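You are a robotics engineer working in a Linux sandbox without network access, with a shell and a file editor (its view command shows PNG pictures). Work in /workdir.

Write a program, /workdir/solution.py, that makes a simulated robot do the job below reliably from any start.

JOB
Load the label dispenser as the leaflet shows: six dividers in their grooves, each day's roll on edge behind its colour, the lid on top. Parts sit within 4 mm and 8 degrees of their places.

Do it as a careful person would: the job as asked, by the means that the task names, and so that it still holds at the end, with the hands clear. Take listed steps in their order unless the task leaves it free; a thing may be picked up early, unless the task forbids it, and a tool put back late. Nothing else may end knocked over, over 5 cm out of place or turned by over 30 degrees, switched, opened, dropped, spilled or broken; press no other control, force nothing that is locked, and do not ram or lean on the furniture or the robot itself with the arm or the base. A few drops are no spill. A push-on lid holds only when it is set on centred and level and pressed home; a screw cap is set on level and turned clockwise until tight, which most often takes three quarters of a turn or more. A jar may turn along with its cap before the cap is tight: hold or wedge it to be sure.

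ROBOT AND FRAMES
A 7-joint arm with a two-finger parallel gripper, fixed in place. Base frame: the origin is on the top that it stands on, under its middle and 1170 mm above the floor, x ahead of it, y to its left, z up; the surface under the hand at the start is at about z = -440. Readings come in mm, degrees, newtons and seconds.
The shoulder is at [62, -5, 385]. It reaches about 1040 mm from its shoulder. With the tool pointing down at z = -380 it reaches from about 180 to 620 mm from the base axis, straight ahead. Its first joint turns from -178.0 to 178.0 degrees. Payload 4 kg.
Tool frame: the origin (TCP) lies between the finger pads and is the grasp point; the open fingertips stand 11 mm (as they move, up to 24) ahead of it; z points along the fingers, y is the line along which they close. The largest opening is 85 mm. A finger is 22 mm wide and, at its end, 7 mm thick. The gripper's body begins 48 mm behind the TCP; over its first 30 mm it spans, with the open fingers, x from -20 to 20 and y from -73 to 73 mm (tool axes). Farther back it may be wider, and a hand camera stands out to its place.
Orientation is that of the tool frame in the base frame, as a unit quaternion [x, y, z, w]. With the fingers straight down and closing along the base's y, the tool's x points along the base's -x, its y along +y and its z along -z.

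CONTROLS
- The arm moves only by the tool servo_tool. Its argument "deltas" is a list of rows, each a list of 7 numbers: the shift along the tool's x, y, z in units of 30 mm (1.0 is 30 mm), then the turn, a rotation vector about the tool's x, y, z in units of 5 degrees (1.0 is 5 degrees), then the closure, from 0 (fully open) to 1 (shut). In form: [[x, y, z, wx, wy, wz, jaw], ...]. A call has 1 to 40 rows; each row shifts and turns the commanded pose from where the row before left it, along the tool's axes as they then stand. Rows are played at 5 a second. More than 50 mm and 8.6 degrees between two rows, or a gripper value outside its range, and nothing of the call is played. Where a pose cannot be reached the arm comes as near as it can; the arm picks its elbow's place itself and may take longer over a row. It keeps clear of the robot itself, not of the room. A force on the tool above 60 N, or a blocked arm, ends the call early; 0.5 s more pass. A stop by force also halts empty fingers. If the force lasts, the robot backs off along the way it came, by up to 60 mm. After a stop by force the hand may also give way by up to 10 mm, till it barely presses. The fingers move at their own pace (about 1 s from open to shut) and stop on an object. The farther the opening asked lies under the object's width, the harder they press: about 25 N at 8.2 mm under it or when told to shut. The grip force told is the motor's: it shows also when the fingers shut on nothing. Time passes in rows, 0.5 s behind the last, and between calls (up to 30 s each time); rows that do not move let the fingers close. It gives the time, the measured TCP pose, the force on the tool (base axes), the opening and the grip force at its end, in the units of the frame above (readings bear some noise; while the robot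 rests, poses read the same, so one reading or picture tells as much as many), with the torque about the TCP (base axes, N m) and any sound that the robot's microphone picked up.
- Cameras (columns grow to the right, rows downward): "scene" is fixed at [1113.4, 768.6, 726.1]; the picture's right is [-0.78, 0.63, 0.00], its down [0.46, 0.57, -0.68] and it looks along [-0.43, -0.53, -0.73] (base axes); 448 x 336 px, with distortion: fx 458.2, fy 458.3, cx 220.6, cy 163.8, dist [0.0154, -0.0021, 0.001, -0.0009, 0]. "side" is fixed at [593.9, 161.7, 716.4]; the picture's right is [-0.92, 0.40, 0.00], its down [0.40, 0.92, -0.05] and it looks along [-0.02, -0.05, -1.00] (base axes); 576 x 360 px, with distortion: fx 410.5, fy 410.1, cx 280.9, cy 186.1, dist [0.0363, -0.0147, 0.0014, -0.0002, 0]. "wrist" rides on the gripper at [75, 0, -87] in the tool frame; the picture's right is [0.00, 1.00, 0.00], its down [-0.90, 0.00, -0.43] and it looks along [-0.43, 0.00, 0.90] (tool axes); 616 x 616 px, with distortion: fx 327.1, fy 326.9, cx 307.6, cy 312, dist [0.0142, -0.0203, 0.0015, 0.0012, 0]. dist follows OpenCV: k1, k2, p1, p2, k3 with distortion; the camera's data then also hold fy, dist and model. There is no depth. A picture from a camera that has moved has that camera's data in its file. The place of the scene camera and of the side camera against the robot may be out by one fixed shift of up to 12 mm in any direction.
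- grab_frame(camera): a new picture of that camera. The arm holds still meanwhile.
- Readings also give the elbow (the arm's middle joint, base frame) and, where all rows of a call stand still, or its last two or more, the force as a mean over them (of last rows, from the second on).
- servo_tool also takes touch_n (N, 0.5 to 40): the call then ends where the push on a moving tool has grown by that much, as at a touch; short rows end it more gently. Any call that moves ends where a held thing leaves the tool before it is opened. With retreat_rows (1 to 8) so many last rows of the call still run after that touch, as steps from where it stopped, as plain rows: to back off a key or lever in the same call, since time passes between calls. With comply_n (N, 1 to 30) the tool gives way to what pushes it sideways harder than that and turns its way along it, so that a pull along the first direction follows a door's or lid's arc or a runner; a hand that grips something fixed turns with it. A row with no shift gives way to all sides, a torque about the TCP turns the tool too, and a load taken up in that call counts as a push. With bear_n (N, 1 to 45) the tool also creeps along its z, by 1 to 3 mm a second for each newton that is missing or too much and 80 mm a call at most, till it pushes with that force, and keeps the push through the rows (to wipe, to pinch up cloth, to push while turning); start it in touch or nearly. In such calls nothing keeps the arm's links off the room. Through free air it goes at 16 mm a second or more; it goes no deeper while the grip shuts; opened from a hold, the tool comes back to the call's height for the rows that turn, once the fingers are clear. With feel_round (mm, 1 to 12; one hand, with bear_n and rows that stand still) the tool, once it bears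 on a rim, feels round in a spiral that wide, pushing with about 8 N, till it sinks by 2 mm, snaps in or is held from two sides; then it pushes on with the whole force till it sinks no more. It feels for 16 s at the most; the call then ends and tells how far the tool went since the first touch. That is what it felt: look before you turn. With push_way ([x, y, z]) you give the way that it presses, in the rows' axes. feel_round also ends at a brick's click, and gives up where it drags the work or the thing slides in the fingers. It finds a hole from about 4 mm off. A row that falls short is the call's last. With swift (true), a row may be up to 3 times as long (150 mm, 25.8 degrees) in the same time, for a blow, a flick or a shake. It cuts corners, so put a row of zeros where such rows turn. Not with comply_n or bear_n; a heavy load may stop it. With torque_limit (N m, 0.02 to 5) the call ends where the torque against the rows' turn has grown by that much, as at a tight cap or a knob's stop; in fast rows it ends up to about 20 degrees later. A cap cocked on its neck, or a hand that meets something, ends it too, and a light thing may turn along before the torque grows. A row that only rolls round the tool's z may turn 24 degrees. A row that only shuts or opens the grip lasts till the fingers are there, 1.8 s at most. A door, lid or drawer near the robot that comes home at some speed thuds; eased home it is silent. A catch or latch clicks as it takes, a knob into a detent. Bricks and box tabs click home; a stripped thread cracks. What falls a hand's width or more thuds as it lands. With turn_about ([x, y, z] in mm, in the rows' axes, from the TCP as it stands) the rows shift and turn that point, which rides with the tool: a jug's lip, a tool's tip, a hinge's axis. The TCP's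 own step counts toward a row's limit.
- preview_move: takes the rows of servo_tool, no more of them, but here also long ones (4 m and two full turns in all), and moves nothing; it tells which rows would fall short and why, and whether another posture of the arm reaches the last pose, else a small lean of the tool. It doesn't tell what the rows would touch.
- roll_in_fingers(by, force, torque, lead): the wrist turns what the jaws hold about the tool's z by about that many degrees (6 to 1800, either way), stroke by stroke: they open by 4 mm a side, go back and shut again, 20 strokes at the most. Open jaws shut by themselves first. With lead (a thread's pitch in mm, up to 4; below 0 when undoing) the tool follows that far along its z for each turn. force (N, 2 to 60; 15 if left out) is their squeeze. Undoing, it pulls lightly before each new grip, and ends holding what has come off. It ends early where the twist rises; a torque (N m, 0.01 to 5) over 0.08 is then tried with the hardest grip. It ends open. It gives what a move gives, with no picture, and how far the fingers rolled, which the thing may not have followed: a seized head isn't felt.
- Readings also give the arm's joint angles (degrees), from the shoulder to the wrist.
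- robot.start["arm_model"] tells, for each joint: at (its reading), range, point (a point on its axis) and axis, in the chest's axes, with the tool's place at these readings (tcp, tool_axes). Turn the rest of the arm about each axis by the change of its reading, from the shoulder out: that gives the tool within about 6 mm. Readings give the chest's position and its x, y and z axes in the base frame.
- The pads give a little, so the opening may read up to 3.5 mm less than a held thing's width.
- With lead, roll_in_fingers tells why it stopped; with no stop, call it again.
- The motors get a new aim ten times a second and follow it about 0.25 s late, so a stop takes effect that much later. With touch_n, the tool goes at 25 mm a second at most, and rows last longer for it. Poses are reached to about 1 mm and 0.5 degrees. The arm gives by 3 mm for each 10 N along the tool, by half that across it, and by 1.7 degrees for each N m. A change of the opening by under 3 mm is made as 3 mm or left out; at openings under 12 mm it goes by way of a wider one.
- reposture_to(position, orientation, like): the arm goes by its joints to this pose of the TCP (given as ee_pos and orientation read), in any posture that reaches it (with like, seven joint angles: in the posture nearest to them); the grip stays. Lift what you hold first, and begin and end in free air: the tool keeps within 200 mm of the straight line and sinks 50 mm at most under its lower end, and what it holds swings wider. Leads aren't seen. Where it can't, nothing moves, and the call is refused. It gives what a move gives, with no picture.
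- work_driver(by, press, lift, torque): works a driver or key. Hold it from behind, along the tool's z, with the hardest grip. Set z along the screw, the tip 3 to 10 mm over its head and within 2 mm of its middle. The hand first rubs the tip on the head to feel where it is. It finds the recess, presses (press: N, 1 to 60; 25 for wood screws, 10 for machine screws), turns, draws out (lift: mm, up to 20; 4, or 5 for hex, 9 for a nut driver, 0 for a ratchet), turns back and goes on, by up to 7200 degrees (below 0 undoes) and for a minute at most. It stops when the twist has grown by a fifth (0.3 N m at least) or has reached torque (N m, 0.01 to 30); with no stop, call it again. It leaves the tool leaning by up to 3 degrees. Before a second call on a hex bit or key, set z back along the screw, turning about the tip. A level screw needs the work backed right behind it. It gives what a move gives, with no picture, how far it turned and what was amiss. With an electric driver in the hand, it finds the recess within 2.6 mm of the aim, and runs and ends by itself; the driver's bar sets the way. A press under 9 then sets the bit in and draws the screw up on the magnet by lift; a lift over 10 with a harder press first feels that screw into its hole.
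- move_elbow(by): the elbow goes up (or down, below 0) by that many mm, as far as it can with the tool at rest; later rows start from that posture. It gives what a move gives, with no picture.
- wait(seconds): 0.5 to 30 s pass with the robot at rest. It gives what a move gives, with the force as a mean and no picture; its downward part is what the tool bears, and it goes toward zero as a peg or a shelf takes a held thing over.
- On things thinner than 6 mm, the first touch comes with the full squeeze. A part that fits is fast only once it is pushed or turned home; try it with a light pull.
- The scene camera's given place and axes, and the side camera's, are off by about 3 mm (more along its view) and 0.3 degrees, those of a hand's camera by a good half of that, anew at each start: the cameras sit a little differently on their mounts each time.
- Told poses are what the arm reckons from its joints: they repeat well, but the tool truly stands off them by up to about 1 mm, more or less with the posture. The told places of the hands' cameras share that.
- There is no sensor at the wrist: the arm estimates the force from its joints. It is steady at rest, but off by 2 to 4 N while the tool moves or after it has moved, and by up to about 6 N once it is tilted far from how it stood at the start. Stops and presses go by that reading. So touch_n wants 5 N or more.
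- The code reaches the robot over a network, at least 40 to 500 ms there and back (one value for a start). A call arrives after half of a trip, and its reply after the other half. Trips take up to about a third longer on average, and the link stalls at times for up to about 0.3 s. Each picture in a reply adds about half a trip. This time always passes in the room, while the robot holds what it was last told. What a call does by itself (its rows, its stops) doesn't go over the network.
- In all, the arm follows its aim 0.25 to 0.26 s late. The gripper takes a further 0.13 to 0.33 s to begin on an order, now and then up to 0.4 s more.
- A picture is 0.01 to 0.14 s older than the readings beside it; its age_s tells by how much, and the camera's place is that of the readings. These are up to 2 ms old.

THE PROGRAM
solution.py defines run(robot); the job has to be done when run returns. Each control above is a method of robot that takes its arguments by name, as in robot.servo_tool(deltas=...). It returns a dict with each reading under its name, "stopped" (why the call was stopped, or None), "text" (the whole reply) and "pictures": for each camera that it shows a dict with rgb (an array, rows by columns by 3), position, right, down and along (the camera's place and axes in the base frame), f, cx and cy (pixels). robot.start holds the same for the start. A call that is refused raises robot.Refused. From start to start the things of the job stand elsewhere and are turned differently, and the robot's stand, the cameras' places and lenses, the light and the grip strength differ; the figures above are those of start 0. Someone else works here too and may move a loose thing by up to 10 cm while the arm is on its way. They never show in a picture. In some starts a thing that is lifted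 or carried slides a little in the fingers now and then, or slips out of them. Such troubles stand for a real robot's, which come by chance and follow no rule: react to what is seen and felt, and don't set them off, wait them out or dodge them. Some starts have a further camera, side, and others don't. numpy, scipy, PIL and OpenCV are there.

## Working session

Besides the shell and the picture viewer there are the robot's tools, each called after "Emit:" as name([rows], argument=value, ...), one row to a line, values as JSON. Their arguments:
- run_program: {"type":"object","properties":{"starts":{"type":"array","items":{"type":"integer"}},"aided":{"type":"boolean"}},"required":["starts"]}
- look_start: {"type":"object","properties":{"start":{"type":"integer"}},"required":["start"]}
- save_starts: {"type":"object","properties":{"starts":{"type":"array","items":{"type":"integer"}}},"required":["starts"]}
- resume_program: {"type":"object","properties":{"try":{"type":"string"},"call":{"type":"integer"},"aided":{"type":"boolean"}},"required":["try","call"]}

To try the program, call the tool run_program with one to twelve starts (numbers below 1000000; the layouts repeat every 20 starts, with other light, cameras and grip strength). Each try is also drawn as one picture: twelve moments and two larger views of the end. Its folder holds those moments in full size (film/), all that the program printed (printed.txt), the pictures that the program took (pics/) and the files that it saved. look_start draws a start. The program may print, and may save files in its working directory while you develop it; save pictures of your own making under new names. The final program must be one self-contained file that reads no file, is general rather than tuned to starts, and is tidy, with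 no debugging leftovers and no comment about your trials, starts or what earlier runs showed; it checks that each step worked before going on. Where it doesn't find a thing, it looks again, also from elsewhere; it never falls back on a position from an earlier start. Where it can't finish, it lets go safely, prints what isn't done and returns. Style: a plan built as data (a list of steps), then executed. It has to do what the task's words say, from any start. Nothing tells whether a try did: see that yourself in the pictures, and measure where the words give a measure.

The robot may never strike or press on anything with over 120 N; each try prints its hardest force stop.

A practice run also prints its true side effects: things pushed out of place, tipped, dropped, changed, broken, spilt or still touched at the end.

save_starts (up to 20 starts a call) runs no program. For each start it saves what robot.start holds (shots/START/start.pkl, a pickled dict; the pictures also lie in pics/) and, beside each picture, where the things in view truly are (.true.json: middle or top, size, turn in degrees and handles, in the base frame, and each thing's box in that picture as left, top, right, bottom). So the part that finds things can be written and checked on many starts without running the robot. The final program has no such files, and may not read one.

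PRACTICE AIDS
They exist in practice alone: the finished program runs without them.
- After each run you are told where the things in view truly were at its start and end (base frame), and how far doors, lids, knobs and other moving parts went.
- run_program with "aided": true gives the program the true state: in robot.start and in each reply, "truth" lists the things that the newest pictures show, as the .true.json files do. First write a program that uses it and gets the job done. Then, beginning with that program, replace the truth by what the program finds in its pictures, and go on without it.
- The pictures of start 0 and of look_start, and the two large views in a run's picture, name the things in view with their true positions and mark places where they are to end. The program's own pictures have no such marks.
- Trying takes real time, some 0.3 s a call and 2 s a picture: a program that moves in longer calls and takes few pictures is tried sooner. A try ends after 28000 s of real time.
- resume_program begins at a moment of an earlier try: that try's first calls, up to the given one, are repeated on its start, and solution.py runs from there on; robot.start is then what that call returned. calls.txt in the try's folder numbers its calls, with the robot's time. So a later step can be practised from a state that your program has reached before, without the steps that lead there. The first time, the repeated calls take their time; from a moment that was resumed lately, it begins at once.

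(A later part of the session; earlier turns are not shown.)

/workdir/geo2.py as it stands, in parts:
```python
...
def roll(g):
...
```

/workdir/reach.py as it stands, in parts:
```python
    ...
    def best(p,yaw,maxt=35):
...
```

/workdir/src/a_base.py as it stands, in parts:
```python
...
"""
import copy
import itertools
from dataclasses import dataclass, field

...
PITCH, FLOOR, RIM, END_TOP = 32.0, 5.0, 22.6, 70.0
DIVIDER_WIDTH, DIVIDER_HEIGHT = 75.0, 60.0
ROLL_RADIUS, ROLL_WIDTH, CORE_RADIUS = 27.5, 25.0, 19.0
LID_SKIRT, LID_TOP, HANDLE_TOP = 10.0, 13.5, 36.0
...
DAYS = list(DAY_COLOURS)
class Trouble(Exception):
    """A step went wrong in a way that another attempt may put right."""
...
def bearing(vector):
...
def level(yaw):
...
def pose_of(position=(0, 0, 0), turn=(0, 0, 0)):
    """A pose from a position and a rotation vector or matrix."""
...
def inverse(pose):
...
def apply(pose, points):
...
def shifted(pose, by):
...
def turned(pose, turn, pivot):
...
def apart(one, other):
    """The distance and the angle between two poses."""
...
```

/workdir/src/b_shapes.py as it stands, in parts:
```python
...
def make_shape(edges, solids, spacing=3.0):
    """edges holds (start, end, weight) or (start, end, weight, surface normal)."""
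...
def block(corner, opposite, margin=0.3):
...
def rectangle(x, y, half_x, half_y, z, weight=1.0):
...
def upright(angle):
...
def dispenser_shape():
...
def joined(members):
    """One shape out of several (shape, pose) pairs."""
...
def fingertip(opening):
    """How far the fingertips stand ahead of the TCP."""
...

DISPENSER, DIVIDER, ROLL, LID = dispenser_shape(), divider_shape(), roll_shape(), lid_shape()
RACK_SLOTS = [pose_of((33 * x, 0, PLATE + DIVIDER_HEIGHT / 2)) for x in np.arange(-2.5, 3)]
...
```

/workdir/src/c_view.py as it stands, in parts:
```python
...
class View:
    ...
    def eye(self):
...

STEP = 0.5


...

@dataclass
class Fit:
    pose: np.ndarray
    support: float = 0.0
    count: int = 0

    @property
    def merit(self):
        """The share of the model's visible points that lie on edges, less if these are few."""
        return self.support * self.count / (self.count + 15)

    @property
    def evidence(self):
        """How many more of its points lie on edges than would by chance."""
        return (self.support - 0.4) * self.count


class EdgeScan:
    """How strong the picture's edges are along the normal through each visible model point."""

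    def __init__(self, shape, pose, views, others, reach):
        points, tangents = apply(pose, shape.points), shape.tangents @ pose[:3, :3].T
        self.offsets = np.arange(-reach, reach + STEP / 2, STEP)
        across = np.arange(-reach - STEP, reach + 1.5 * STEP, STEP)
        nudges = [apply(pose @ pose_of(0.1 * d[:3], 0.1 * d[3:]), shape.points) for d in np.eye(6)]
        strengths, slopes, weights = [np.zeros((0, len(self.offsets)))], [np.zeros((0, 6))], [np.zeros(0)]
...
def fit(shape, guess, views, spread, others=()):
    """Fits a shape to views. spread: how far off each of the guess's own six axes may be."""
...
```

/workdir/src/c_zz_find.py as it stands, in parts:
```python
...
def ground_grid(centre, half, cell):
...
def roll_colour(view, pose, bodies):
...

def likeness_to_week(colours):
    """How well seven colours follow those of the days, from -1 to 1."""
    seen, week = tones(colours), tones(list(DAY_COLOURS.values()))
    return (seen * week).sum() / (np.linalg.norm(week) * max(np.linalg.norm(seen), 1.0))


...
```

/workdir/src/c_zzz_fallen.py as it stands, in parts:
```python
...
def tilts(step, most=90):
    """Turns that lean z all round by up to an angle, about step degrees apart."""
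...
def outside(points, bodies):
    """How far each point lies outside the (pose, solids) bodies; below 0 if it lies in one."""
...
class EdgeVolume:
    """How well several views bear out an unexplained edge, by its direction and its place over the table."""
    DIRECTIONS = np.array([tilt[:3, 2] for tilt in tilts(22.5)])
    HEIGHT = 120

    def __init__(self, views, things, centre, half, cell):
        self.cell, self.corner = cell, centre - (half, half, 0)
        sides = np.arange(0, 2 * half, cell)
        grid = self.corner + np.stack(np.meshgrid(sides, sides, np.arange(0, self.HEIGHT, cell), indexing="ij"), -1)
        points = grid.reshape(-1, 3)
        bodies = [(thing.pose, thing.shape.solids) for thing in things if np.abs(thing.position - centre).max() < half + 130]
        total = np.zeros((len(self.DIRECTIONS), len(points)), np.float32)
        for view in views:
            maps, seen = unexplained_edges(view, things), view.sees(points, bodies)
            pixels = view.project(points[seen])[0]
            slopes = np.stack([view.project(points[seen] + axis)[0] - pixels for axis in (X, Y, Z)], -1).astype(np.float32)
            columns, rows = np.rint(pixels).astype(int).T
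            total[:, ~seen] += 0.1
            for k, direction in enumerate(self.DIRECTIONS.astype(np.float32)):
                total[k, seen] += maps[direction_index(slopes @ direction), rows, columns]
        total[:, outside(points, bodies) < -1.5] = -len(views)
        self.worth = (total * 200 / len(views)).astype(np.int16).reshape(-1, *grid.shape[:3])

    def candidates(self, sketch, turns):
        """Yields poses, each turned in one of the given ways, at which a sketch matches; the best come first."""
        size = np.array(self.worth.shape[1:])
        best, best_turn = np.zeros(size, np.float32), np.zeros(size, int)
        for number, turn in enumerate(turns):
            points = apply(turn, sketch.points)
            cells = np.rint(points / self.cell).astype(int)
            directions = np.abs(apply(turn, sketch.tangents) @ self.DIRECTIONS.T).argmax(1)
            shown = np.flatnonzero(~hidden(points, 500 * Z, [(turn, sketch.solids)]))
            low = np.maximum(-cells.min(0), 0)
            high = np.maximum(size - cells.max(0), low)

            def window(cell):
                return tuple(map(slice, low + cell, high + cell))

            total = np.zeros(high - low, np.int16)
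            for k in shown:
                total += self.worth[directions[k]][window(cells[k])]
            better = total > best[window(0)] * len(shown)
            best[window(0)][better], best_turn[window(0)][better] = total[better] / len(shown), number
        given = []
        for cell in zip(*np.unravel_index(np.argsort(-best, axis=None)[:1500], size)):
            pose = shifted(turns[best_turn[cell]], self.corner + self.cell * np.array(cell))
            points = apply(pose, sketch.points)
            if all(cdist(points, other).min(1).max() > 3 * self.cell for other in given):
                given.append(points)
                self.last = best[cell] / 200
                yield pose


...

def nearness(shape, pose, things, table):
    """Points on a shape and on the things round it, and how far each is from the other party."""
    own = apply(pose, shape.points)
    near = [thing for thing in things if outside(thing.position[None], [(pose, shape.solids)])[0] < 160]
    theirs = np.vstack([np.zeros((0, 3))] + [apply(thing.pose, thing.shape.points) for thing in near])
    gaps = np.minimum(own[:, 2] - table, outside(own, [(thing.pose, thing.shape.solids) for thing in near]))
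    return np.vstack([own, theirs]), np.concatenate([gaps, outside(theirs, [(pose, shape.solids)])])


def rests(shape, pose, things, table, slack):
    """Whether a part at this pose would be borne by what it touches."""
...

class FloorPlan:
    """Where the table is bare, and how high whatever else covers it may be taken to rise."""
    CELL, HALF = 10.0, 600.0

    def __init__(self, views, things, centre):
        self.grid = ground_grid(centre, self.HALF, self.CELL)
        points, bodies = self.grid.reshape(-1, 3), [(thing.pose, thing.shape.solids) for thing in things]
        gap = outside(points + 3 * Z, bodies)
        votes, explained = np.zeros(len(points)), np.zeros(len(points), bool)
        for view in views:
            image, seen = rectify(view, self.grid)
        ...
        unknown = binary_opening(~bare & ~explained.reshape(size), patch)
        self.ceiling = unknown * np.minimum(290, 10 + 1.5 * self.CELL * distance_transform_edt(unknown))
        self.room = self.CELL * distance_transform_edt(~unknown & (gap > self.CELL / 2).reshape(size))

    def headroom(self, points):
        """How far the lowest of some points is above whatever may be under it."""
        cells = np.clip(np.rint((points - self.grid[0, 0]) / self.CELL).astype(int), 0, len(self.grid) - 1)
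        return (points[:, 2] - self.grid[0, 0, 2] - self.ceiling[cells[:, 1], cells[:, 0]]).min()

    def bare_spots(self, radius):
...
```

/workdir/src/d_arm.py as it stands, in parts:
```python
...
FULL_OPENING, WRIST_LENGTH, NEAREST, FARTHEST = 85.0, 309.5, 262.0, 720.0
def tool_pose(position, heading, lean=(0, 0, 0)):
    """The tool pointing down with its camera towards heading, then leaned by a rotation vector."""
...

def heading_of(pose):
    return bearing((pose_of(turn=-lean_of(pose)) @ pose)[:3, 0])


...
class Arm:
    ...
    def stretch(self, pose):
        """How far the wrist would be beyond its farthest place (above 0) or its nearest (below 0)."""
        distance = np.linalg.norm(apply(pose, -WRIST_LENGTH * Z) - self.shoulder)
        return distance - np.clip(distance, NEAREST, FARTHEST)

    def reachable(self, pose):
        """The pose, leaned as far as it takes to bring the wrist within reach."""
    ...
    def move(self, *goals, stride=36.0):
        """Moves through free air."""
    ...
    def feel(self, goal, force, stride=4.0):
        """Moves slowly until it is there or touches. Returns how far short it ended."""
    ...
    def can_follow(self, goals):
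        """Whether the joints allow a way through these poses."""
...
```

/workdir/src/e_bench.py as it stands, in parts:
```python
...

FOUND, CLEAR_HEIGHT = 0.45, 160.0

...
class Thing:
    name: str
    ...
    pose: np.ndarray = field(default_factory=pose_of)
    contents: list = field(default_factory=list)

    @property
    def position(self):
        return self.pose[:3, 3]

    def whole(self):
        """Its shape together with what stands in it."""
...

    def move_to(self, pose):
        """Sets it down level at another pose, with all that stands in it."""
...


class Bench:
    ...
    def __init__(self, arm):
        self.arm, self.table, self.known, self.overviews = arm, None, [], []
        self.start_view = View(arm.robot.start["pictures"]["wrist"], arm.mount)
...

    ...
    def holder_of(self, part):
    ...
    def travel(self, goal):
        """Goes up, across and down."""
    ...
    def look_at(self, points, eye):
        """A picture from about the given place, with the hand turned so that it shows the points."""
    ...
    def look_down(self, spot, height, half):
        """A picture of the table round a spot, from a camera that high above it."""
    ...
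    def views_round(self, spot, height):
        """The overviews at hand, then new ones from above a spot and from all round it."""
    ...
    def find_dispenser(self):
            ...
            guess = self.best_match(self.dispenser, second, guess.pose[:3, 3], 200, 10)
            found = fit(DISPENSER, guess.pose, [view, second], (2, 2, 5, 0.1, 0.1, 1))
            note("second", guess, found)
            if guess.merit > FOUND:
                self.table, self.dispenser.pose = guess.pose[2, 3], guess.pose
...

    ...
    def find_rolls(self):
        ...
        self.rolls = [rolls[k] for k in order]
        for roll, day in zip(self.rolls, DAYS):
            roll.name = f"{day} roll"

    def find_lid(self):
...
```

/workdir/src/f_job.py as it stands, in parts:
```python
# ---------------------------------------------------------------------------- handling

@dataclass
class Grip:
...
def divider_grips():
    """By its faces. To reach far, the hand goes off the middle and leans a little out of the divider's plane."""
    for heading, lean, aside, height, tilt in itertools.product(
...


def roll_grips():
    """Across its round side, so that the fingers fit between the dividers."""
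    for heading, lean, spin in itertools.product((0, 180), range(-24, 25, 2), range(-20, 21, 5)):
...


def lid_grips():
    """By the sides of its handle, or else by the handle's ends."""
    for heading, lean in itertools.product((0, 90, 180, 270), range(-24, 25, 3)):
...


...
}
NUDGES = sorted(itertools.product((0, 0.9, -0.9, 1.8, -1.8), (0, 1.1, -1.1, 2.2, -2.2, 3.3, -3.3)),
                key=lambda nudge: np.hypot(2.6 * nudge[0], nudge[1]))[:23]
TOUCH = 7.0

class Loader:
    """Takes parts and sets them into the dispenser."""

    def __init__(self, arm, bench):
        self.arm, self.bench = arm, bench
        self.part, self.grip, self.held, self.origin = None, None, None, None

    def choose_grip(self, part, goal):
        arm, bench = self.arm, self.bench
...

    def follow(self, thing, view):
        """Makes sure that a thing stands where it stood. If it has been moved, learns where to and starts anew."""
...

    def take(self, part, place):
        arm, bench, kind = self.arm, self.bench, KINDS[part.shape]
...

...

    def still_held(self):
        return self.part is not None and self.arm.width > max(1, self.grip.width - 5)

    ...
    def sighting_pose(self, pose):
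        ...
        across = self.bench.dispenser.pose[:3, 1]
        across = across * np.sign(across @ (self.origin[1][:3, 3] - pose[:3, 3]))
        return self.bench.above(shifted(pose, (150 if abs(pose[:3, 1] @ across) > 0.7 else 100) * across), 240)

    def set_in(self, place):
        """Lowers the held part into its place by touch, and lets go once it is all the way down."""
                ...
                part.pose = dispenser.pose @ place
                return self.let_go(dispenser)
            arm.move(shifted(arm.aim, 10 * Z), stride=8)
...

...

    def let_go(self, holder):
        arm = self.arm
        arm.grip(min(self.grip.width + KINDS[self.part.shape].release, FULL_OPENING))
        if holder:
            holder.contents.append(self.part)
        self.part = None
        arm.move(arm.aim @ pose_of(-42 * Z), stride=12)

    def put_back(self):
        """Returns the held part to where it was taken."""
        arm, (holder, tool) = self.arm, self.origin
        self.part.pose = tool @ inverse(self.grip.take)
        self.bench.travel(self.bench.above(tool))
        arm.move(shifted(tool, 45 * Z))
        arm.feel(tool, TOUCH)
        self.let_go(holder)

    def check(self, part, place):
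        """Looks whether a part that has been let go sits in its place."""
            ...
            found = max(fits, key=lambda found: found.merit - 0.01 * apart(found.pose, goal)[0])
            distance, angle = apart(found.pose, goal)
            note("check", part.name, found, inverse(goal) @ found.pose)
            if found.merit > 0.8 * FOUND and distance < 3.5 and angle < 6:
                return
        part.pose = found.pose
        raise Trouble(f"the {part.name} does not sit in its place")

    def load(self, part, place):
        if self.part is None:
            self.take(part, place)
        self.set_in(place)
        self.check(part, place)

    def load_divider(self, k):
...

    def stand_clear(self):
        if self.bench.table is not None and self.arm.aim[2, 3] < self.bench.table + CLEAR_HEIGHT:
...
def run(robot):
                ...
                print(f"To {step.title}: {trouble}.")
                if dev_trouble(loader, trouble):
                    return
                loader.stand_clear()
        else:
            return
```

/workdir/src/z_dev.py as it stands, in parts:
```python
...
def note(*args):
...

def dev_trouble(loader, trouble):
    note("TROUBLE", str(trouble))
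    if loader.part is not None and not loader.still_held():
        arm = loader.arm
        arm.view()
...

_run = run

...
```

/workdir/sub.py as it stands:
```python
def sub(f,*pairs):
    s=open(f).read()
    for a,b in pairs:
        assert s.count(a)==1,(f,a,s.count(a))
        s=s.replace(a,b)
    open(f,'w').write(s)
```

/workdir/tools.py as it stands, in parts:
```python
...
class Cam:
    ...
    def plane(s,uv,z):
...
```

View /workdir/v/a.png

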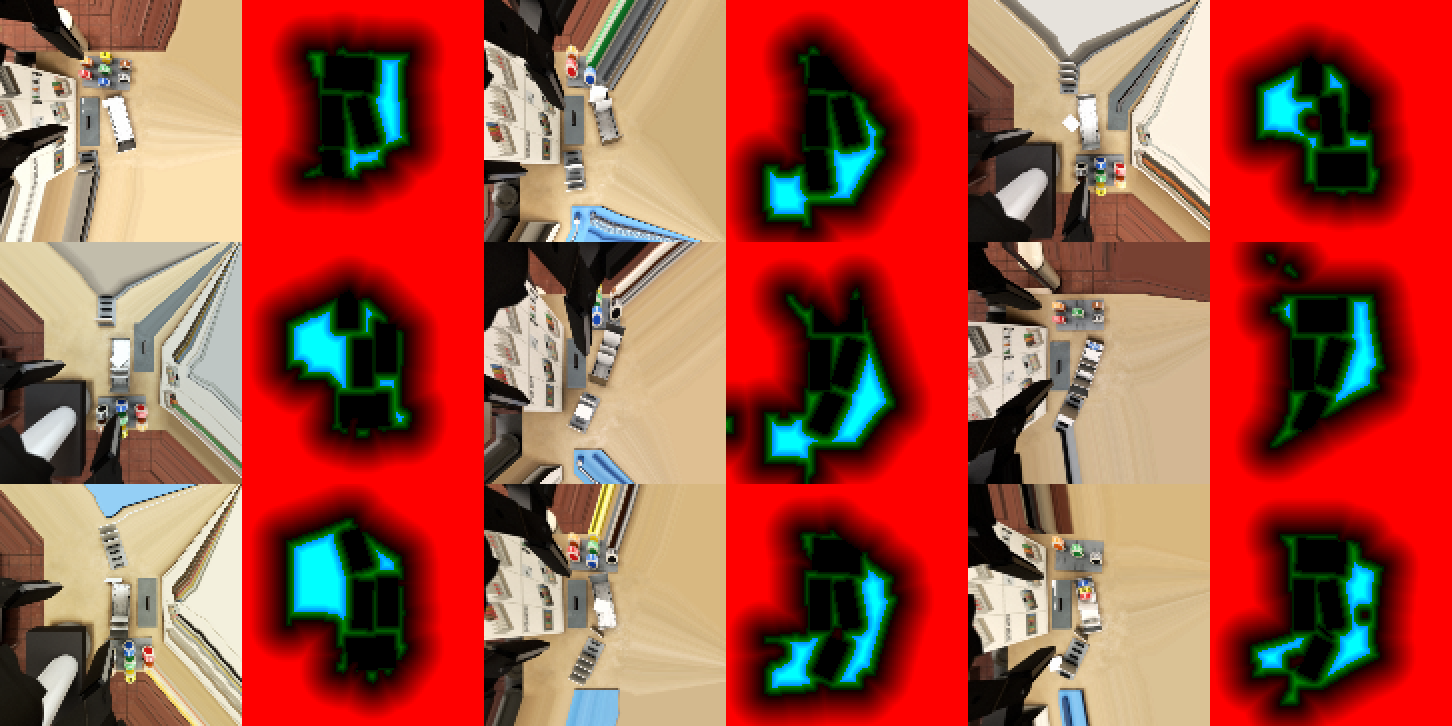

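```bash
cd /workdir && python - <<'E'
from sub import sub
# ---- shapes
sub('src/b_shapes.py',('''DISPENSER, DIVIDER, ROLL, LID = dispenser_shape()''','''@functools.lru_cache
def hand_shape(opening):
    """The fingers, the gripper, its camera and the wrist, as boxes that must not meet anything."""
    tip, gap = fingertip(opening), opening / 2
    boxes = [((-20, -38, -48), (20, 38, -80)), ((-43, -43, -80), (43, 43, -135)), ((30, -48, -79), (100, 48, -125)),
             ((-50, -50, -135), (50, 50, -230)), ((-80, -80, -230), (80, 80, -380))]
    for side, (near, far) in itertools.product((-1, 1), [(0, 10), (10, 20), (20, 33), (33, 50), (50, 65), (65, 105)]):
        half = 11 if far <= 33 else 20
        boxes.append(((-half, side * gap * (far <= 50), tip - near), (half, side * min(gap + 0.8 + 0.62 * far, 73), tip - far)))
    edges = [(a, b, 1) for box in boxes for a, b in itertools.combinations(itertools.product(*zip(*box)), 2)
             if np.count_nonzero(np.subtract(a, b)) == 1]
    near_tips = make_shape([edge for edge in edges if edge[0][2] > tip - 34], [], 2.5)
    rest = make_shape([edge for edge in edges if edge[0][2] <= tip - 34], [block(*box, 0) for box in boxes], 14)
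    return joined([(near_tips, np.eye(4)), (rest, np.eye(4))])


DISPENSER, DIVIDER, ROLL, LID = dispenser_shape()'''))
sub('src/a_base.py',('import copy\n','import copy\nimport functools\n'))
# ---- fallen
s=open('src/c_zzz_fallen.py').read()
s=s.replace('''    HEIGHT = 120

    def __init__(self, views, things, centre, half, cell):''','''
    def __init__(self, views, things, centre, half, height, cell):''').replace('self.HEIGHT','height')
s=s.replace('''        total[:, outside(points, bodies) < -1.5] = -len(views)
        self.worth = (total * 200 / len(views)).astype(np.int16).reshape(-1, *grid.shape[:3])
''','''        total[:, outside(points, bodies) < -1.5] = -len(views)
        self.worth = (total * (200 / len(views))).astype(np.int16).reshape(-1, *grid.shape[:3])
        self.remoteness = (((grid - centre)[..., :2] / half) ** 2).sum(-1)
''')
s=s.replace('''        """Yields poses, each turned in one of the given ways, at which a sketch matches; the best come first."""''','''        """Yields (score, pose) for a sketch turned in the given ways. Good matches near the middle come first."""''')
s=s.replace('''        given = []
        for cell in zip(*np.unravel_index(np.argsort(-best, axis=None)[:1500], size)):''','''        best, given = best / 200 - 0.12 * self.remoteness, []
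        for cell in zip(*np.unravel_index(np.argsort(-best, axis=None)[:3000], size)):''')
s=s.replace('''                self.last = best[cell] / 200
                yield pose''','''                yield best[cell], pose''')
s=s.replace('''        self.ceiling = unknown * np.minimum(290, 10 + 1.5 * self.CELL * distance_transform_edt(unknown))
''','''        self.depth = self.CELL * distance_transform_edt(unknown)
''')
s=s.replace('''    def headroom(self, points):
        """How far the lowest of some points is above whatever may be under it."""''','''    def headroom(self, points, slope):
        """How far some points are above the table, and above unknown things if these rise at such a slope."""''')
s=s.replace("self.ceiling[cells[:, 1], cells[:, 0]]","np.minimum(290, slope * self.depth[cells[:, 1], cells[:, 0]])")
s=s.replace("where the table","where the table").replace('"""Where the table is bare, and how high whatever else covers it may be taken to rise."""','"""Where the table is bare, and where something unknown covers it."""')
a=s.index('FLAT = '); b=s.index('def nearness')
s=s[:a]+'''@dataclass
class Sketch:
    """A part's main edges and the ways in which it may lie, for a search in a block with such cells."""
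    shape: Shape
    turns: list
    cell: int
    spread: tuple


FLAT = pose_of(turn=90 * Y)
SKETCHES = {
    DIVIDER: Sketch(make_shape([(side * 37 * Y - 24 * Z, side * 37 * Y + 24 * Z, 1) for side in (-1, 1)]
                               + [(side * 29.5 * Z - 32 * Y, side * 29.5 * Z + 32 * Y, 1) for side in (-1, 1)], [], 7),
                    [tilt @ pose_of(turn=spin * Z) @ FLAT for tilt in tilts(9) for spin in range(0, 180, 9)],
                    3, (2, 2, 2, 3, 3, 3)),
    ROLL: Sketch(make_shape([(x * X + r * upright(a), x * X + r * upright(a + 20), 1) for x in (-12.5, 12.5)
                             for r in (ROLL_RADIUS + 0.4, CORE_RADIUS) for a in range(0, 360, 20)], ROLL.solids, 99),
                 [tilt @ FLAT for tilt in tilts(9)], 3, (2, 2, 2, 0, 3, 3)),
    LID: Sketch(make_shape(rectangle(0, 0, 118.3, 45.7, LID_TOP) + rectangle(0, 0, 29.5, 6.2, HANDLE_TOP - 0.8), [], 14),
                [tilt @ pose_of(turn=spin * Z) for tilt in tilts(6, 54) for spin in range(0, 180, 4)],
                5, (3, 3, 3, 3, 2, 2)),
}


'''+s[b:]
a=s.index('class FloorPlan')
s=s[:a]+'''def sightings(shape, views, things, centre, wide=False):
    """Where round a place on the table a part of this shape shows, apart from the things known; the likeliest first."""
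    sketch, table = SKETCHES[shape], centre[2]
    bodies = [(thing.pose, thing.shape.solids) for thing in things]
    block_size = (450, 70, 5) if wide else (45 * sketch.cell, 30 + 32 * sketch.cell, sketch.cell)
    guesses = EdgeVolume(views, things, centre, *block_size).candidates(sketch.shape, sketch.turns)
    ranked = []
    for score, guess in itertools.islice((pair for pair in guesses if rests(shape, pair[1], things, table, 6)), 20):
        for flip in (0, 180) if shape is DIVIDER else (0,):
            found = fit(shape, guess @ pose_of(turn=flip * X), views, sketch.spread, bodies)
            overlap = max(0, -2 - nearness(shape, found.pose, things, table)[1].min())
            ranked.append((found.merit + score / 2 + 0.1 * rests(shape, found.pose, things, table, 3) - 0.03 * overlap, found))
    return [found for _, found in sorted(ranked, key=lambda pair: -pair[0]) if found.merit > 0.8 * FOUND]


'''+s[a:]
open('src/c_zzz_fallen.py','w').write(s)
sub('src/c_view.py',('STEP = 0.5\n','STEP, FOUND = 0.5, 0.45\n'))
sub('src/e_bench.py',('FOUND, CLEAR_HEIGHT = 0.45, 160.0','CLEAR_HEIGHT = 160.0'),
('''    contents: list = field(default_factory=list)
''','''    contents: list = field(default_factory=list)
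    colour: np.ndarray = None
    astray: bool = False
'''),
('self.arm, self.table, self.known, self.overviews = arm, None, [], []','self.arm, self.table, self.known, self.overviews, self.close_views = arm, None, [], [], []'),
('''            found = fit(DISPENSER, guess.pose, [view, second], (2, 2, 5, 0.1, 0.1, 1))
            note("second", guess, found)
''','''            note("second", guess)
'''),
('''        for roll, day in zip(self.rolls, DAYS):
            roll.name = f"{day} roll"
''','''        for k, day in zip(order, DAYS):
            rolls[k].name, rolls[k].colour = f"{day} roll", colours[k]
'''))
open('src/e_bench.py','a').write('''
    # Parts that have gone astray

    def forget(self, part):
        holder = self.holder_of(part)
        if holder:
            holder.contents.remove(part)
        self.known, part.astray = [thing for thing in self.known if thing is not part], True

    def look_round(self, spot):
        outwards, patch = bearing(spot - self.arm.shoulder), ground_grid(spot, 80, 20).reshape(-1, 3)
        return [self.look_down(spot, 400, 200),
                *(self.look_at(patch, spot + 290 * Z + 140 * level(outwards + turn)) for turn in (90, 0, -90))]

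    def look_widely(self):
        self.overviews = []
        return list(self.views_round(self.dispenser.position, 520))

    def review(self, views):
        """Follows the things that a fall has pushed a little, and forgets the parts that it has knocked away."""
        for thing in (self.dispenser, self.rack, self.tray):
            found = fit(thing.whole(), thing.pose, views, (3, 3, 0.4, 0.1, 0.1, 1.5), self.bodies(thing, *thing.contents))
            if found.merit > FOUND and found.count > 300:
                thing.move_to(found.pose)
        for part in [thing for thing in self.known if thing.shape in SKETCHES and thing not in self.dispenser.contents]:
            found = fit(part.shape, part.pose, views, (1.5, 1.5, 1, 0, 1, 1), self.bodies(part))
            if found.count > 100 and found.merit < 0.8 * FOUND:
                note("forget", part.name, found)
                self.forget(part)

    def owner_of(self, part, pose, views):
        """Which missing part shows at a pose: dividers are all alike, rolls differ in colour."""
        colours = [roll_colour(view, pose, self.bodies()) for view in views] if part.shape is ROLL else []
        colours = [colour for colour in colours if colour is not None]
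        if not colours:
            return part
        missing = [roll for roll in self.rolls if roll not in self.known]
        note("colour", colours, [(roll.name, roll.colour) for roll in missing])
        return min(missing, key=lambda roll: np.median([unlikeness(roll.colour, colour) for colour in colours]))

    def places_to_look(self, part):
        """Where a part was last, then wherever something like it shows from high up."""
        yield part.position
        centre, tried = self.dispenser.position, []
        for found in sightings(part.shape, self.look_widely(), self.known, centre, wide=True):
            if len(tried) < 3 and all(apart(found.pose, pose)[0] > 80 for pose in tried):
                tried.append(found.pose)
                yield found.pose[:3, 3]

    def tidied(self, shape, pose):
        """The same pose with x along the dispenser's and a roll's z upmost; exactly flat if it lies on the table."""
        if pose[:3, 0] @ self.dispenser.pose[:3, 0] < 0:
            pose = pose @ pose_of(turn=180 * Z)
        if shape is ROLL:
            pose = pose @ pose_of(turn=-bearing(pose[2, :0:-1]) * X)
        tilt = np.degrees(np.cross(pose[:3, 0], np.sign(pose[2, 0]) * Z))
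        gap = pose[2, 3] - self.table - shape.points[:, 0].max()
        return shifted(turned(pose, tilt, pose[:3, 3]), -gap * Z) if np.linalg.norm(tilt) < 4 and abs(gap) < 2.5 else pose

    def locate(self, part):
        """Finds a part that may lie anywhere and anyhow."""
        self.forget(part)
        for place in self.places_to_look(part):
            spot = np.array([place[0], place[1], self.table])
            views = self.close_views = self.look_round(spot)
            self.review(views)
            for found in sightings(part.shape, views, self.known, spot):
                note("sighting", part.name, found, found.pose)
                if nearness(part.shape, found.pose, self.known, self.table)[1].min() < -5:
                    continue
                owner = self.owner_of(part, found.pose, views)
                owner.pose = self.tidied(part.shape, found.pose)
                self.known.append(owner)
                note("located", owner.name, owner.pose, [(t.name, t.pose) for t in self.known], self.table)
                if owner is part:
                    return
        raise Trouble(f"the {part.name} is not to be seen")
''')
sub('src/c_zz_find.py',('''def likeness_to_week''','''def unlikeness(one, other):
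    """How far two colours differ, more by their hue than by their brightness."""
    difference = np.log(one + 25) - np.log(other + 25)
    return difference.std() + 0.2 * abs(difference.mean())


def likeness_to_week'''))
sub('src/d_arm.py',('''        distance = np.linalg.norm(apply(pose, -WRIST_LENGTH * Z) - self.shoulder)
''','''        distance = np.linalg.norm(pose[..., :3, 3] - WRIST_LENGTH * pose[..., :3, 2] - self.shoulder, axis=-1)
'''))
E
cat > src/f_grips.py <<'E'
# ---------------------------------------------------------------------------- grips

MOST_LEAN, MOST_TWIST = 62.0, 165.0


@dataclass
class Grip:
    """The tool's pose in a part's frame as it takes the part, and as it then holds it.

    give: by how many degrees the tool may be askew as it takes the part.
    """
    take: np.ndarray
    hold: np.ndarray
    width: float
    opening: float
    cost: float
    give: float = 0.0


def pinch(tips, heading, lean, width):
    return tool_pose(tips, heading, lean) @ pose_of(-fingertip(width) * Z)


def divider_grips():
    """By its faces. To reach far, the hand goes off the middle and leans a little out of the divider's plane."""
    for heading, lean, aside, height, tilt in itertools.product(
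            (-90, 90), range(-30, 31, 3), (-18, -9, 0, 9, 18), (3, 11), range(-8, 9, 2)):
        tips = np.array([0, aside, height])
        hold = pinch(tips, heading, lean * X, 3)
        yield Grip(turned(hold, tilt * Y, tips), hold, 3, 20, abs(lean) + 1.5 * abs(aside) + 2 * height + 6 * abs(tilt))


def roll_grips():
    """Across its round side, so that the fingers fit between the dividers."""
    for heading, lean, spin in itertools.product((0, 180), range(-24, 25, 2), range(-20, 21, 5)):
        hold = pose_of(turn=lean * X) @ pinch(-9 * Z, heading, 0 * X, 55)
        yield Grip(pose_of(turn=spin * X) @ hold, hold, 55, 72, abs(lean) + 2 * abs(spin))


def lid_grips():
    """By the sides of its handle, or else by the handle's ends."""
    for heading, lean in itertools.product((0, 90, 180, 270), range(-24, 25, 3)):
        width = 60 if heading % 180 else 14
        hold = pinch((18 + abs(lean) / 6) * Z, heading, lean * level(heading + 90), width)
        yield Grip(hold, hold, width, width + 17, abs(lean) + width / 2)


def other_divider_grips():
    """By its faces from any side, or across two edges with the fingers' leading corners just past it."""
    for heading, lean, y, z in itertools.product((-90, 90), range(0, 360, 15), (-26, -13, 0, 13, 26), (-19, 0, 19)):
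        hold = pinch((0, y, z), heading, lean * X, 3)
        depth = -apply(inverse(hold), DIVIDER.points[::4])[:, 2].min() + fingertip(3)
        yield Grip(hold, hold, 3, 13, abs(depth - 28) / 2, 10)
    for (closing, along, width), side, angle, place, (past, cost) in itertools.product(
            [(Y, Z, DIVIDER_WIDTH), (Z, Y, DIVIDER_HEIGHT)], (-1, 1), range(0, 360, 15), (-15, 0, 15), [(1.4, 12), (6, 4), (11, 0)]):
        cosine, sine = level(angle)[:2].round(6)
        ahead, normal = cosine * X + sine * along, np.copysign(X, cosine)
        axes = np.column_stack([np.cross(side * closing, ahead), side * closing, ahead])
        corner = 11 * np.sign(axes[:, 0] @ normal) * axes[:, 0]
        hold = pose_of(place * along + past * normal - corner - fingertip(width) * ahead, axes)
        yield Grip(hold, hold, width, width + 10, 8 + cost + abs(place) / 5, past - 1)


def other_roll_grips():
    """Across its round side from any angle, or by its faces."""
    for heading, lean, past, spin in itertools.product((0, 180), range(-90, 91, 15), (0, 4, 9), range(0, 360, 15)):
        hold = pose_of(turn=lean * Y) @ pinch(-past * Z, heading, 0 * X, 55)
        yield Grip(pose_of(turn=spin * X) @ hold, hold, 55, 66, 2 * (9 - past), 10)
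    for heading, lean, past, spin in itertools.product((-90, 90), (-25, 0, 25), (-8, 4), range(0, 360, 15)):
        hold = pose_of(turn=lean * X) @ pinch(-past * Z, heading, 0 * X, ROLL_WIDTH)
        yield Grip(pose_of(turn=spin * X) @ hold, hold, ROLL_WIDTH, 36, 10 - past, 8)


@dataclass
class Rest:
    """A way for a part to lie on the table, how far it may drop into it, and the grips that lead on from it."""
    pose: np.ndarray
    cost: float
    drop: float
    onward: list


def rests_of(shape, grips, other_grips):
    """Upright, from where it can be loaded; flat, from where it can be stood up; or on some other edge."""
    def on_table(turn):
        return shifted(turn, -apply(turn, shape.points)[:, 2].min() * Z)

    def has_room(pose, grip):
        return lean_angle(pose) < MOST_LEAN and apply(pose, hand_shape(grip.width).points)[:, 2].min() > -1

    standing = on_table(np.eye(4))
    ways = [Rest(standing, 0, 0, grips)]
    for flat in (on_table(FLAT), on_table(inverse(FLAT))):
        righting = [grip for grip in other_grips if has_room(flat @ grip.take, grip) and has_room(standing @ grip.hold, grip)]
        ways.append(Rest(flat, 90, 10, righting))
    return ways + [Rest(on_table(pose_of(turn=turn * X)), 250, 0, []) for turn in (90, 180, 270) if shape is DIVIDER]


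class Kind:
    """How one kind of part is handled: how deep it sinks into its place, how far short of that it counts
    as seated, by how much the fingers open to let go, and how it may shift in them."""

    def __init__(self, shape, grips, other_grips, entry, slack, release, in_hand_spread):
        self.grips, self.other_grips = list(grips), list(other_grips)
        self.rests = rests_of(shape, self.grips, self.other_grips)
        self.entry, self.slack, self.release, self.in_hand_spread = entry, slack, release, in_hand_spread


KINDS = {
    DIVIDER: Kind(DIVIDER, divider_grips(), other_divider_grips(), RIM - FLOOR, 4, 12, None),
    ROLL: Kind(ROLL, roll_grips(), other_roll_grips(), END_TOP - FLOOR, 12, 6, (1.5, 0.5, 3, 0, 1.5, 1)),
    LID: Kind(LID, lid_grips(), [], LID_SKIRT, 4, 20, (1.5, 1, 3, 1, 1.5, 0.7)),
}


def cheapest(options, count):
    """The first few (cost, ...) options that are possible at all, in the order of their cost."""
    return sorted(itertools.islice((option for option in options if option[0] < np.inf), count), key=lambda option: option[0])


class Planner:
    """Chooses grips that the arm can reach and, for a part that has gone astray, that the hand has room for."""

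    def __init__(self, arm, bench):
        self.arm, self.bench, self.floor = arm, bench, None

    def can_carry(self, take, give):
        above = self.bench.above
        return self.arm.can_follow([above(take), take, above(take), above(give), give])

    def strain(self, tool, grip):
        """The cost of a pose by its lean, its twist and what may stand under the hand."""
        lean, twist = lean_angle(tool), abs(self.arm.twist(tool))
        points = apply(tool, hand_shape(grip.opening).points)
        if lean > MOST_LEAN or twist > MOST_TWIST or abs(self.arm.stretch(tool)) > 4 or self.floor.headroom(points, 1.6) < -1.5:
            return np.inf
        return lean / 3 + max(0, twist - 120) / 4 + max(0, -self.floor.headroom(points, 5)) / 2

    def gap(self, part, tool, opening, *more):
        """How near the hand comes to the table and to what stands on it besides the part."""
        things = [thing for thing in self.bench.known if thing is not part]
        return nearness(hand_shape(opening), tool, [*things, *more], self.bench.table)[1].min()

    def risk(self, part, pose, tool, grip):
        """The cost of gripping the part at a pose: the strain, and how little room the hand has."""
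        cost = self.strain(tool, grip)
        gap = self.gap(part, tool, grip.opening, Thing(part.name, part.shape, pose)) if cost < np.inf else 0
        gap = min(gap, self.gap(part, tool, grip.width)) if cost < np.inf and gap > -1.2 else gap
        return cost + 4 * max(0, 4 - gap) if gap > -1.2 else np.inf

    def loading_grip(self, part, goal):
        """A grip with which the part can go straight to its place, or None."""
        arm = self.arm

        def cost(grip):
            poses = part.pose @ grip.take, goal @ grip.hold
            twist = max(abs(arm.twist(pose)) for pose in poses)
            return grip.cost + 12 * sum(abs(arm.stretch(pose)) for pose in poses) + twist / 10 + max(0, twist - 120)

        ranked = sorted(KINDS[part.shape].grips, key=cost)
        if part.astray:
            self.floor = FloorPlan(self.bench.close_views, self.bench.known, self.bench.dispenser.position)
            options = ((cost(grip) + 2 * self.risk(part, part.pose, part.pose @ grip.take, grip), grip)
                       for grip in ranked if abs(arm.stretch(goal @ grip.hold)) < 4)
            ranked = [grip for _, grip in cheapest(options, 60)]
        return next((grip for grip in ranked[:3] + ranked[3:60:8] if self.can_carry(part.pose @ grip.take, goal @ grip.hold)), None)

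    def picks(self, part):
        """The costs and the grips with which a part can be lifted from where it lies."""
        for grip in KINDS[part.shape].other_grips:
            tips = pose_of(fingertip(grip.width) * Z)
            if lean_angle(part.pose @ grip.take) < MOST_LEAN:
                tool = self.arm.reachable(part.pose @ grip.take @ tips) @ inverse(tips)
                askew = apart(tool, part.pose @ grip.take)[1]
                if askew <= grip.give:
                    yield grip.cost + 2 * askew + self.risk(part, part.pose, tool, grip), replace(grip, take=inverse(part.pose) @ tool)

    def stations(self, part, rest):
        """The costs and the poses of the ways to put a part on a bare spot so that it can be taken on from there."""
        takes = np.array([grip.take for grip in rest.onward]).reshape(-1, 4, 4)
        costs = np.array([grip.cost for grip in rest.onward])
        spots = sorted(self.floor.bare_spots(48), key=lambda spot: 4 * abs(self.arm.stretch(tool_pose(spot, 0)))
                       + np.linalg.norm(spot - self.bench.dispenser.position))
        for spot, yaw in itertools.product(spots[:30], range(0, 360, 15)):
            pose = pose_of(spot, yaw * Z) @ rest.pose
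            within = np.flatnonzero(self.arm.stretch(pose @ takes) == 0)
            onward = cheapest(((costs[k] + self.strain(pose @ takes[k], rest.onward[k]), rest.onward[k])
                               for k in within[np.argsort(costs[within])][:12]), 3)
            if onward or not rest.onward:
                yield rest.cost + (onward[0][0] if onward else 0), pose, [grip for _, grip in onward]

    def transfer(self, part):
        """A grip for a part that cannot be loaded as it lies, and a better pose on the table to bring it to."""
        bench = self.bench
        self.floor = FloorPlan(bench.close_views + bench.look_widely(), bench.known, bench.dispenser.position)
        picks, options = cheapest(self.picks(part), None), []
        for rest in KINDS[part.shape].rests:
            suited = [(cost + lean_angle(rest.pose @ grip.hold) / 3, grip) for cost, grip in picks
                      if lean_angle(rest.pose @ grip.hold) < MOST_LEAN]
            stations = list(self.stations(part, rest)) if suited and min(options, default=[np.inf])[0] > rest.cost else []
            raised = pose_of(rest.drop * Z)
            for pick_cost, grip in cheapest(suited, None)[:12]:
                ranked = cheapest(((cost + self.strain(raised @ pose @ grip.hold, grip), cost, pose, onward)
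                                   for cost, pose, onward in stations if self.arm.stretch(pose @ grip.hold) == 0), None)
                checked = ((pick_cost + cost + self.risk(part, raised @ pose, raised @ pose @ grip.hold, grip), grip, pose)
                           for _, cost, pose, onward in ranked[:40]
                           if not onward or any(self.risk(part, pose, pose @ g.take, g) < np.inf for g in onward))
                options += [(cost, len(options) + k, grip, pose) for k, (cost, grip, pose) in enumerate(cheapest(checked, 4))]
        for cost, _, grip, pose in sorted(options)[:24]:
            note("transfer", part.name, cost, len(picks), grip.width, part.pose @ grip.take, pose, pose @ grip.hold)
            if self.can_carry(part.pose @ grip.take, pose @ grip.hold):
                return grip, pose
        raise Trouble(f"the hand cannot get at the {part.name}")
E
python - <<'E'
from sub import sub
sub('src/a_base.py',('import dataclass, field','import dataclass, field, replace'))
sub('src/d_arm.py',('def heading_of','''def lean_angle(pose):
    return np.degrees(np.arccos(np.clip(-pose[2, 2], -1, 1)))


def heading_of'''))
E
git mv 2>/dev/null; mv src/f_job.py src/g_job.py
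python - <<'E'
from sub import sub
s=open('src/g_job.py').read()
s='# ---------------------------------------------------------------------------- handling\n\n'+s[s.index('NUDGES = '):]
a=s.index('    def __init__(self, arm, bench):'); b=s.index('    def follow(self')
s=s[:a]+'''    def __init__(self, arm, bench):
        self.arm, self.bench, self.planner = arm, bench, Planner(arm, bench)
        self.part, self.grip, self.held, self.origin = None, None, None, None

'''+s[b:]
a=s.index('    def take(self'); b=s.index('    def still_held')
s=s[:a]+'''    def backed_off(self, part, grip):
        """The tool's pose from which it goes straight at a part."""
        points = apply(inverse(grip.take), part.shape.points)
        nearest = points[np.abs(points[:, :2]).max(1) < 40, 2].min()
        return part.pose @ grip.take @ pose_of((nearest - fingertip(grip.width) - 24) * Z)

    def approach(self, part, grip):
        """Goes to a part, and makes sure from afar and from near that it stands where it stood."""
        arm, bench, holder = self.arm, self.bench, self.bench.holder_of(part) or part
        aside = part.pose[:3, 0] * np.sign(part.pose[:3, 0] @ (bench.dispenser.position - part.position))
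        arm.opening = grip.opening
        bench.travel(bench.above(shifted(part.pose @ grip.take, 50 * aside)))
        views = [arm.view()]
        self.follow(holder, views[0])
        arm.move(arm.reachable(shifted(self.backed_off(part, grip), 25 * aside)))
        views.append(arm.view())
        self.follow(holder, views[1])
        found = fit(part.shape, part.pose, views, (1.5, 1.5, 0.4, 0.3, 0.3, 1.5), bench.bodies(part))
        note("part", part.name, found)
        if found.merit < 0.8 * FOUND:
            part.astray = True
            raise Trouble(f"the {part.name} is not where it was")
        part.pose = found.pose
        arm.move(self.backed_off(part, grip))

    def take(self, part, grip):
        arm, bench = self.arm, self.bench
        if part.astray:
            arm.opening = grip.opening
            bench.travel(self.backed_off(part, grip))
        else:
            self.approach(part, grip)
        start, tool, part.astray = arm.aim, part.pose @ grip.take, True
        short = arm.feel(tool, 8)
        note("down", short)
        if grip.width > 55 and self.planner.gap(part, tool, grip.width) < 1.5:
            advance = fingertip(grip.width) - fingertip(grip.opening)
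            arm.feel(tool @ pose_of((advance + 3) * Z), 6, 2)
            note("ground", inverse(tool) @ arm.pose, advance)
            arm.move(arm.aim @ pose_of(-advance * Z))
        if short > 4:
            arm.move(start, stride=12)
            raise Trouble(f"the fingers met something above the {part.name}")
        arm.grip(0)
        note("gripped", arm.width)
        if not max(1, grip.width - 4) < arm.width < grip.width + 2:
            arm.grip(grip.opening)
            arm.move(start, stride=12)
            raise Trouble(f"the fingers missed the {part.name}")
        holder = bench.holder_of(part)
        if holder:
            holder.contents.remove(part)
        self.part, self.grip, self.held, self.origin = part, grip, inverse(grip.hold), arm.aim
        arm.move(shifted(arm.aim, 22 * Z), stride=8)

'''+s[b:]
open('src/g_job.py','w').write(s)
sub('src/g_job.py',
('''        across = across * np.sign(across @ (self.origin[1][:3, 3] - pose[:3, 3]))
''',''),
('return self.let_go(dispenser)','dispenser.contents.append(part)\n                return self.let_go(min(self.grip.width + kind.release, FULL_OPENING), 42)'),
('''    def let_go(self, holder):
        arm = self.arm
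        arm.grip(min(self.grip.width + KINDS[self.part.shape].release, FULL_OPENING))
        if holder:
            holder.contents.append(self.part)
        self.part = None
        arm.move(arm.aim @ pose_of(-42 * Z), stride=12)
''','''    def let_go(self, opening, retreat):
        self.arm.grip(opening)
        self.part = None
        self.arm.move(self.arm.aim @ pose_of(-retreat * Z), stride=12)

    def set_down(self, tool):
        """Lowers the held part by touch to where the tool is at about this pose, and lets go."""
        self.arm.move(shifted(tool, 14 * Z), stride=12)
        short = self.arm.feel(shifted(tool, -4 * Z), 5, 2)
        note("set down", short)
        self.part.pose = self.arm.pose @ self.held
        self.let_go(self.grip.opening, 55)
'''),
('''        arm, (holder, tool) = self.arm, self.origin
        self.part.pose = tool @ inverse(self.grip.take)
        self.bench.travel(self.bench.above(tool))
        arm.move(shifted(tool, 45 * Z))
        arm.feel(tool, TOUCH)
        self.let_go(holder)
''','''        tool = self.origin @ inverse(self.grip.hold) @ inverse(self.held)
        self.bench.travel(shifted(tool, 45 * Z))
        self.set_down(tool)

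    def rearrange(self, part):
        """Brings a part that lies badly to a bare spot, upright if the hand can manage it."""
        arm = self.arm
        grip, station = self.planner.transfer(part)
        self.take(part, grip)
        self.bench.travel(shifted(station @ grip.hold, 40 * Z))
        view = arm.view()
        found = fit(part.shape, view.tool @ self.held, [view], SKETCHES[part.shape].spread)
        note("loose", found, grip.hold @ inverse(view.tool) @ found.pose)
        if found.merit > FOUND and grip.width > 3:
            self.held = inverse(view.tool) @ found.pose
        self.set_down(station @ inverse(self.held))
'''),
('''            distance, angle = apart(found.pose, goal)
''',''),
('''            if found.merit > 0.8 * FOUND and distance < 3.5 and angle < 6:
                return
        part.pose = found.pose
''','''            if found.merit > 0.8 * FOUND and sits(found.pose, goal):
                return
'''),
('''        if self.part is None:
            self.take(part, place)
        self.set_in(place)
        self.check(part, place)
''','''        """Brings a part into its place from wherever it is."""
        bench = self.bench
        for _ in range(5):
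            if part.astray and self.part is None:
                bench.locate(part)
                if sits(part.pose, bench.dispenser.pose @ place):
                    return bench.dispenser.contents.append(part)
            grip = self.grip if self.part else self.planner.loading_grip(part, bench.dispenser.pose @ place)
            if grip:
                if self.part is None:
                    self.take(part, grip)
                self.set_in(place)
                return self.check(part, place)
            if not part.astray:
                part.astray = True
                continue
            self.rearrange(part)
        raise Trouble(f"the {part.name} is not to be gripped as it has to be")
'''),
('''class Loader:''','''def sits(pose, goal):
    distance, angle = apart(pose, goal)
    return distance < 3.5 and angle < 6


class Loader:'''),
('''    def stand_clear(self):''','''    def recover(self):
        """After trouble: notes a part that has slipped, puts back one that cannot be loaded as it is held, and rises."""
        if self.part is not None and not self.still_held():
            self.part.pose, self.part = self.arm.pose @ self.held, None
        elif self.part is not None and not any(self.grip is grip for grip in KINDS[self.part.shape].grips):
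            self.put_back()
        self.stand_clear()

    def stand_clear(self):'''),
('''                if dev_trouble(loader, trouble):
                    return
                loader.stand_clear()
''','''                note("TROUBLE", str(trouble))
                loader.recover()
'''))
s=open('src/z_dev.py').read()
a=s.index('def dev_trouble'); b=s.index('_run = run')
open('src/z_dev.py','w').write(s[:a]+s[b:])
E
time ./build.sh dev; python - <<'E'
from solution import *
for k,K in KINDS.items(): print(len(K.grips),len(K.other_grips),[(r.cost,len(r.onward),r.pose[2,3].round(1)) for r in K.rests])
for K in (KINDS[DIVIDER],KINDS[ROLL]):
  r=K.rests[1]
  print(sorted({(g.width,round(lean_angle(r.pose@g.take)),round(lean_angle(g.hold)),round(g.cost),round((r.pose@g.take)[2,0],1)) for g in r.onward}))
print(len(hand_shape(85).points))
E
```

```text
1761 solution.py
3780 1584 [(0, 3780, np.float64(30.0)), (90, 11, np.float64(1.5)), (90, 11, np.float64(1.5)), (250, 0, np.float64(37.5)), (250, 0, np.float64(30.0)), (250, 0, np.float64(37.5))]
450 2160 [(0, 450, np.float64(27.6)), (90, 216, np.float64(12.9)), (90, 216, np.float64(12.9))]
68 0 [(0, 68, np.float64(0.0)), (90, 0, np.float64(118.5)), (90, 0, np.float64(118.5))]
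[(75.0, 30, 60, 20, np.float64(-0.5)), (75.0, 30, 60, 23, np.float64(-0.5)), (75.0, 45, 45, 20, np.float64(-0.7)), (75.0, 45, 45, 20, np.float64(0.7)), (75.0, 45, 45, 23, np.float64(-0.7)), (75.0, 45, 45, 23, np.float64(0.7)), (75.0, 60, 30, 20, np.float64(0.9)), (75.0, 60, 30, 23, np.float64(0.9))]
[(55, 30, 60, 0, np.float64(-0.5)), (55, 30, 60, 10, np.float64(-0.5)), (55, 30, 60, 18, np.float64(-0.5)), (55, 45, 45, 10, np.float64(-0.7)), (55, 45, 45, 10, np.float64(0.7)), (55, 45, 45, 18, np.float64(-0.7)), (55, 45, 45, 18, np.float64(0.7)), (55, 60, 30, 10, np.float64(0.9)), (55, 60, 30, 18, np.float64(0.9))]
1184
real	0m1.568s
user	0m1.395s
sys	0m0.187s
```

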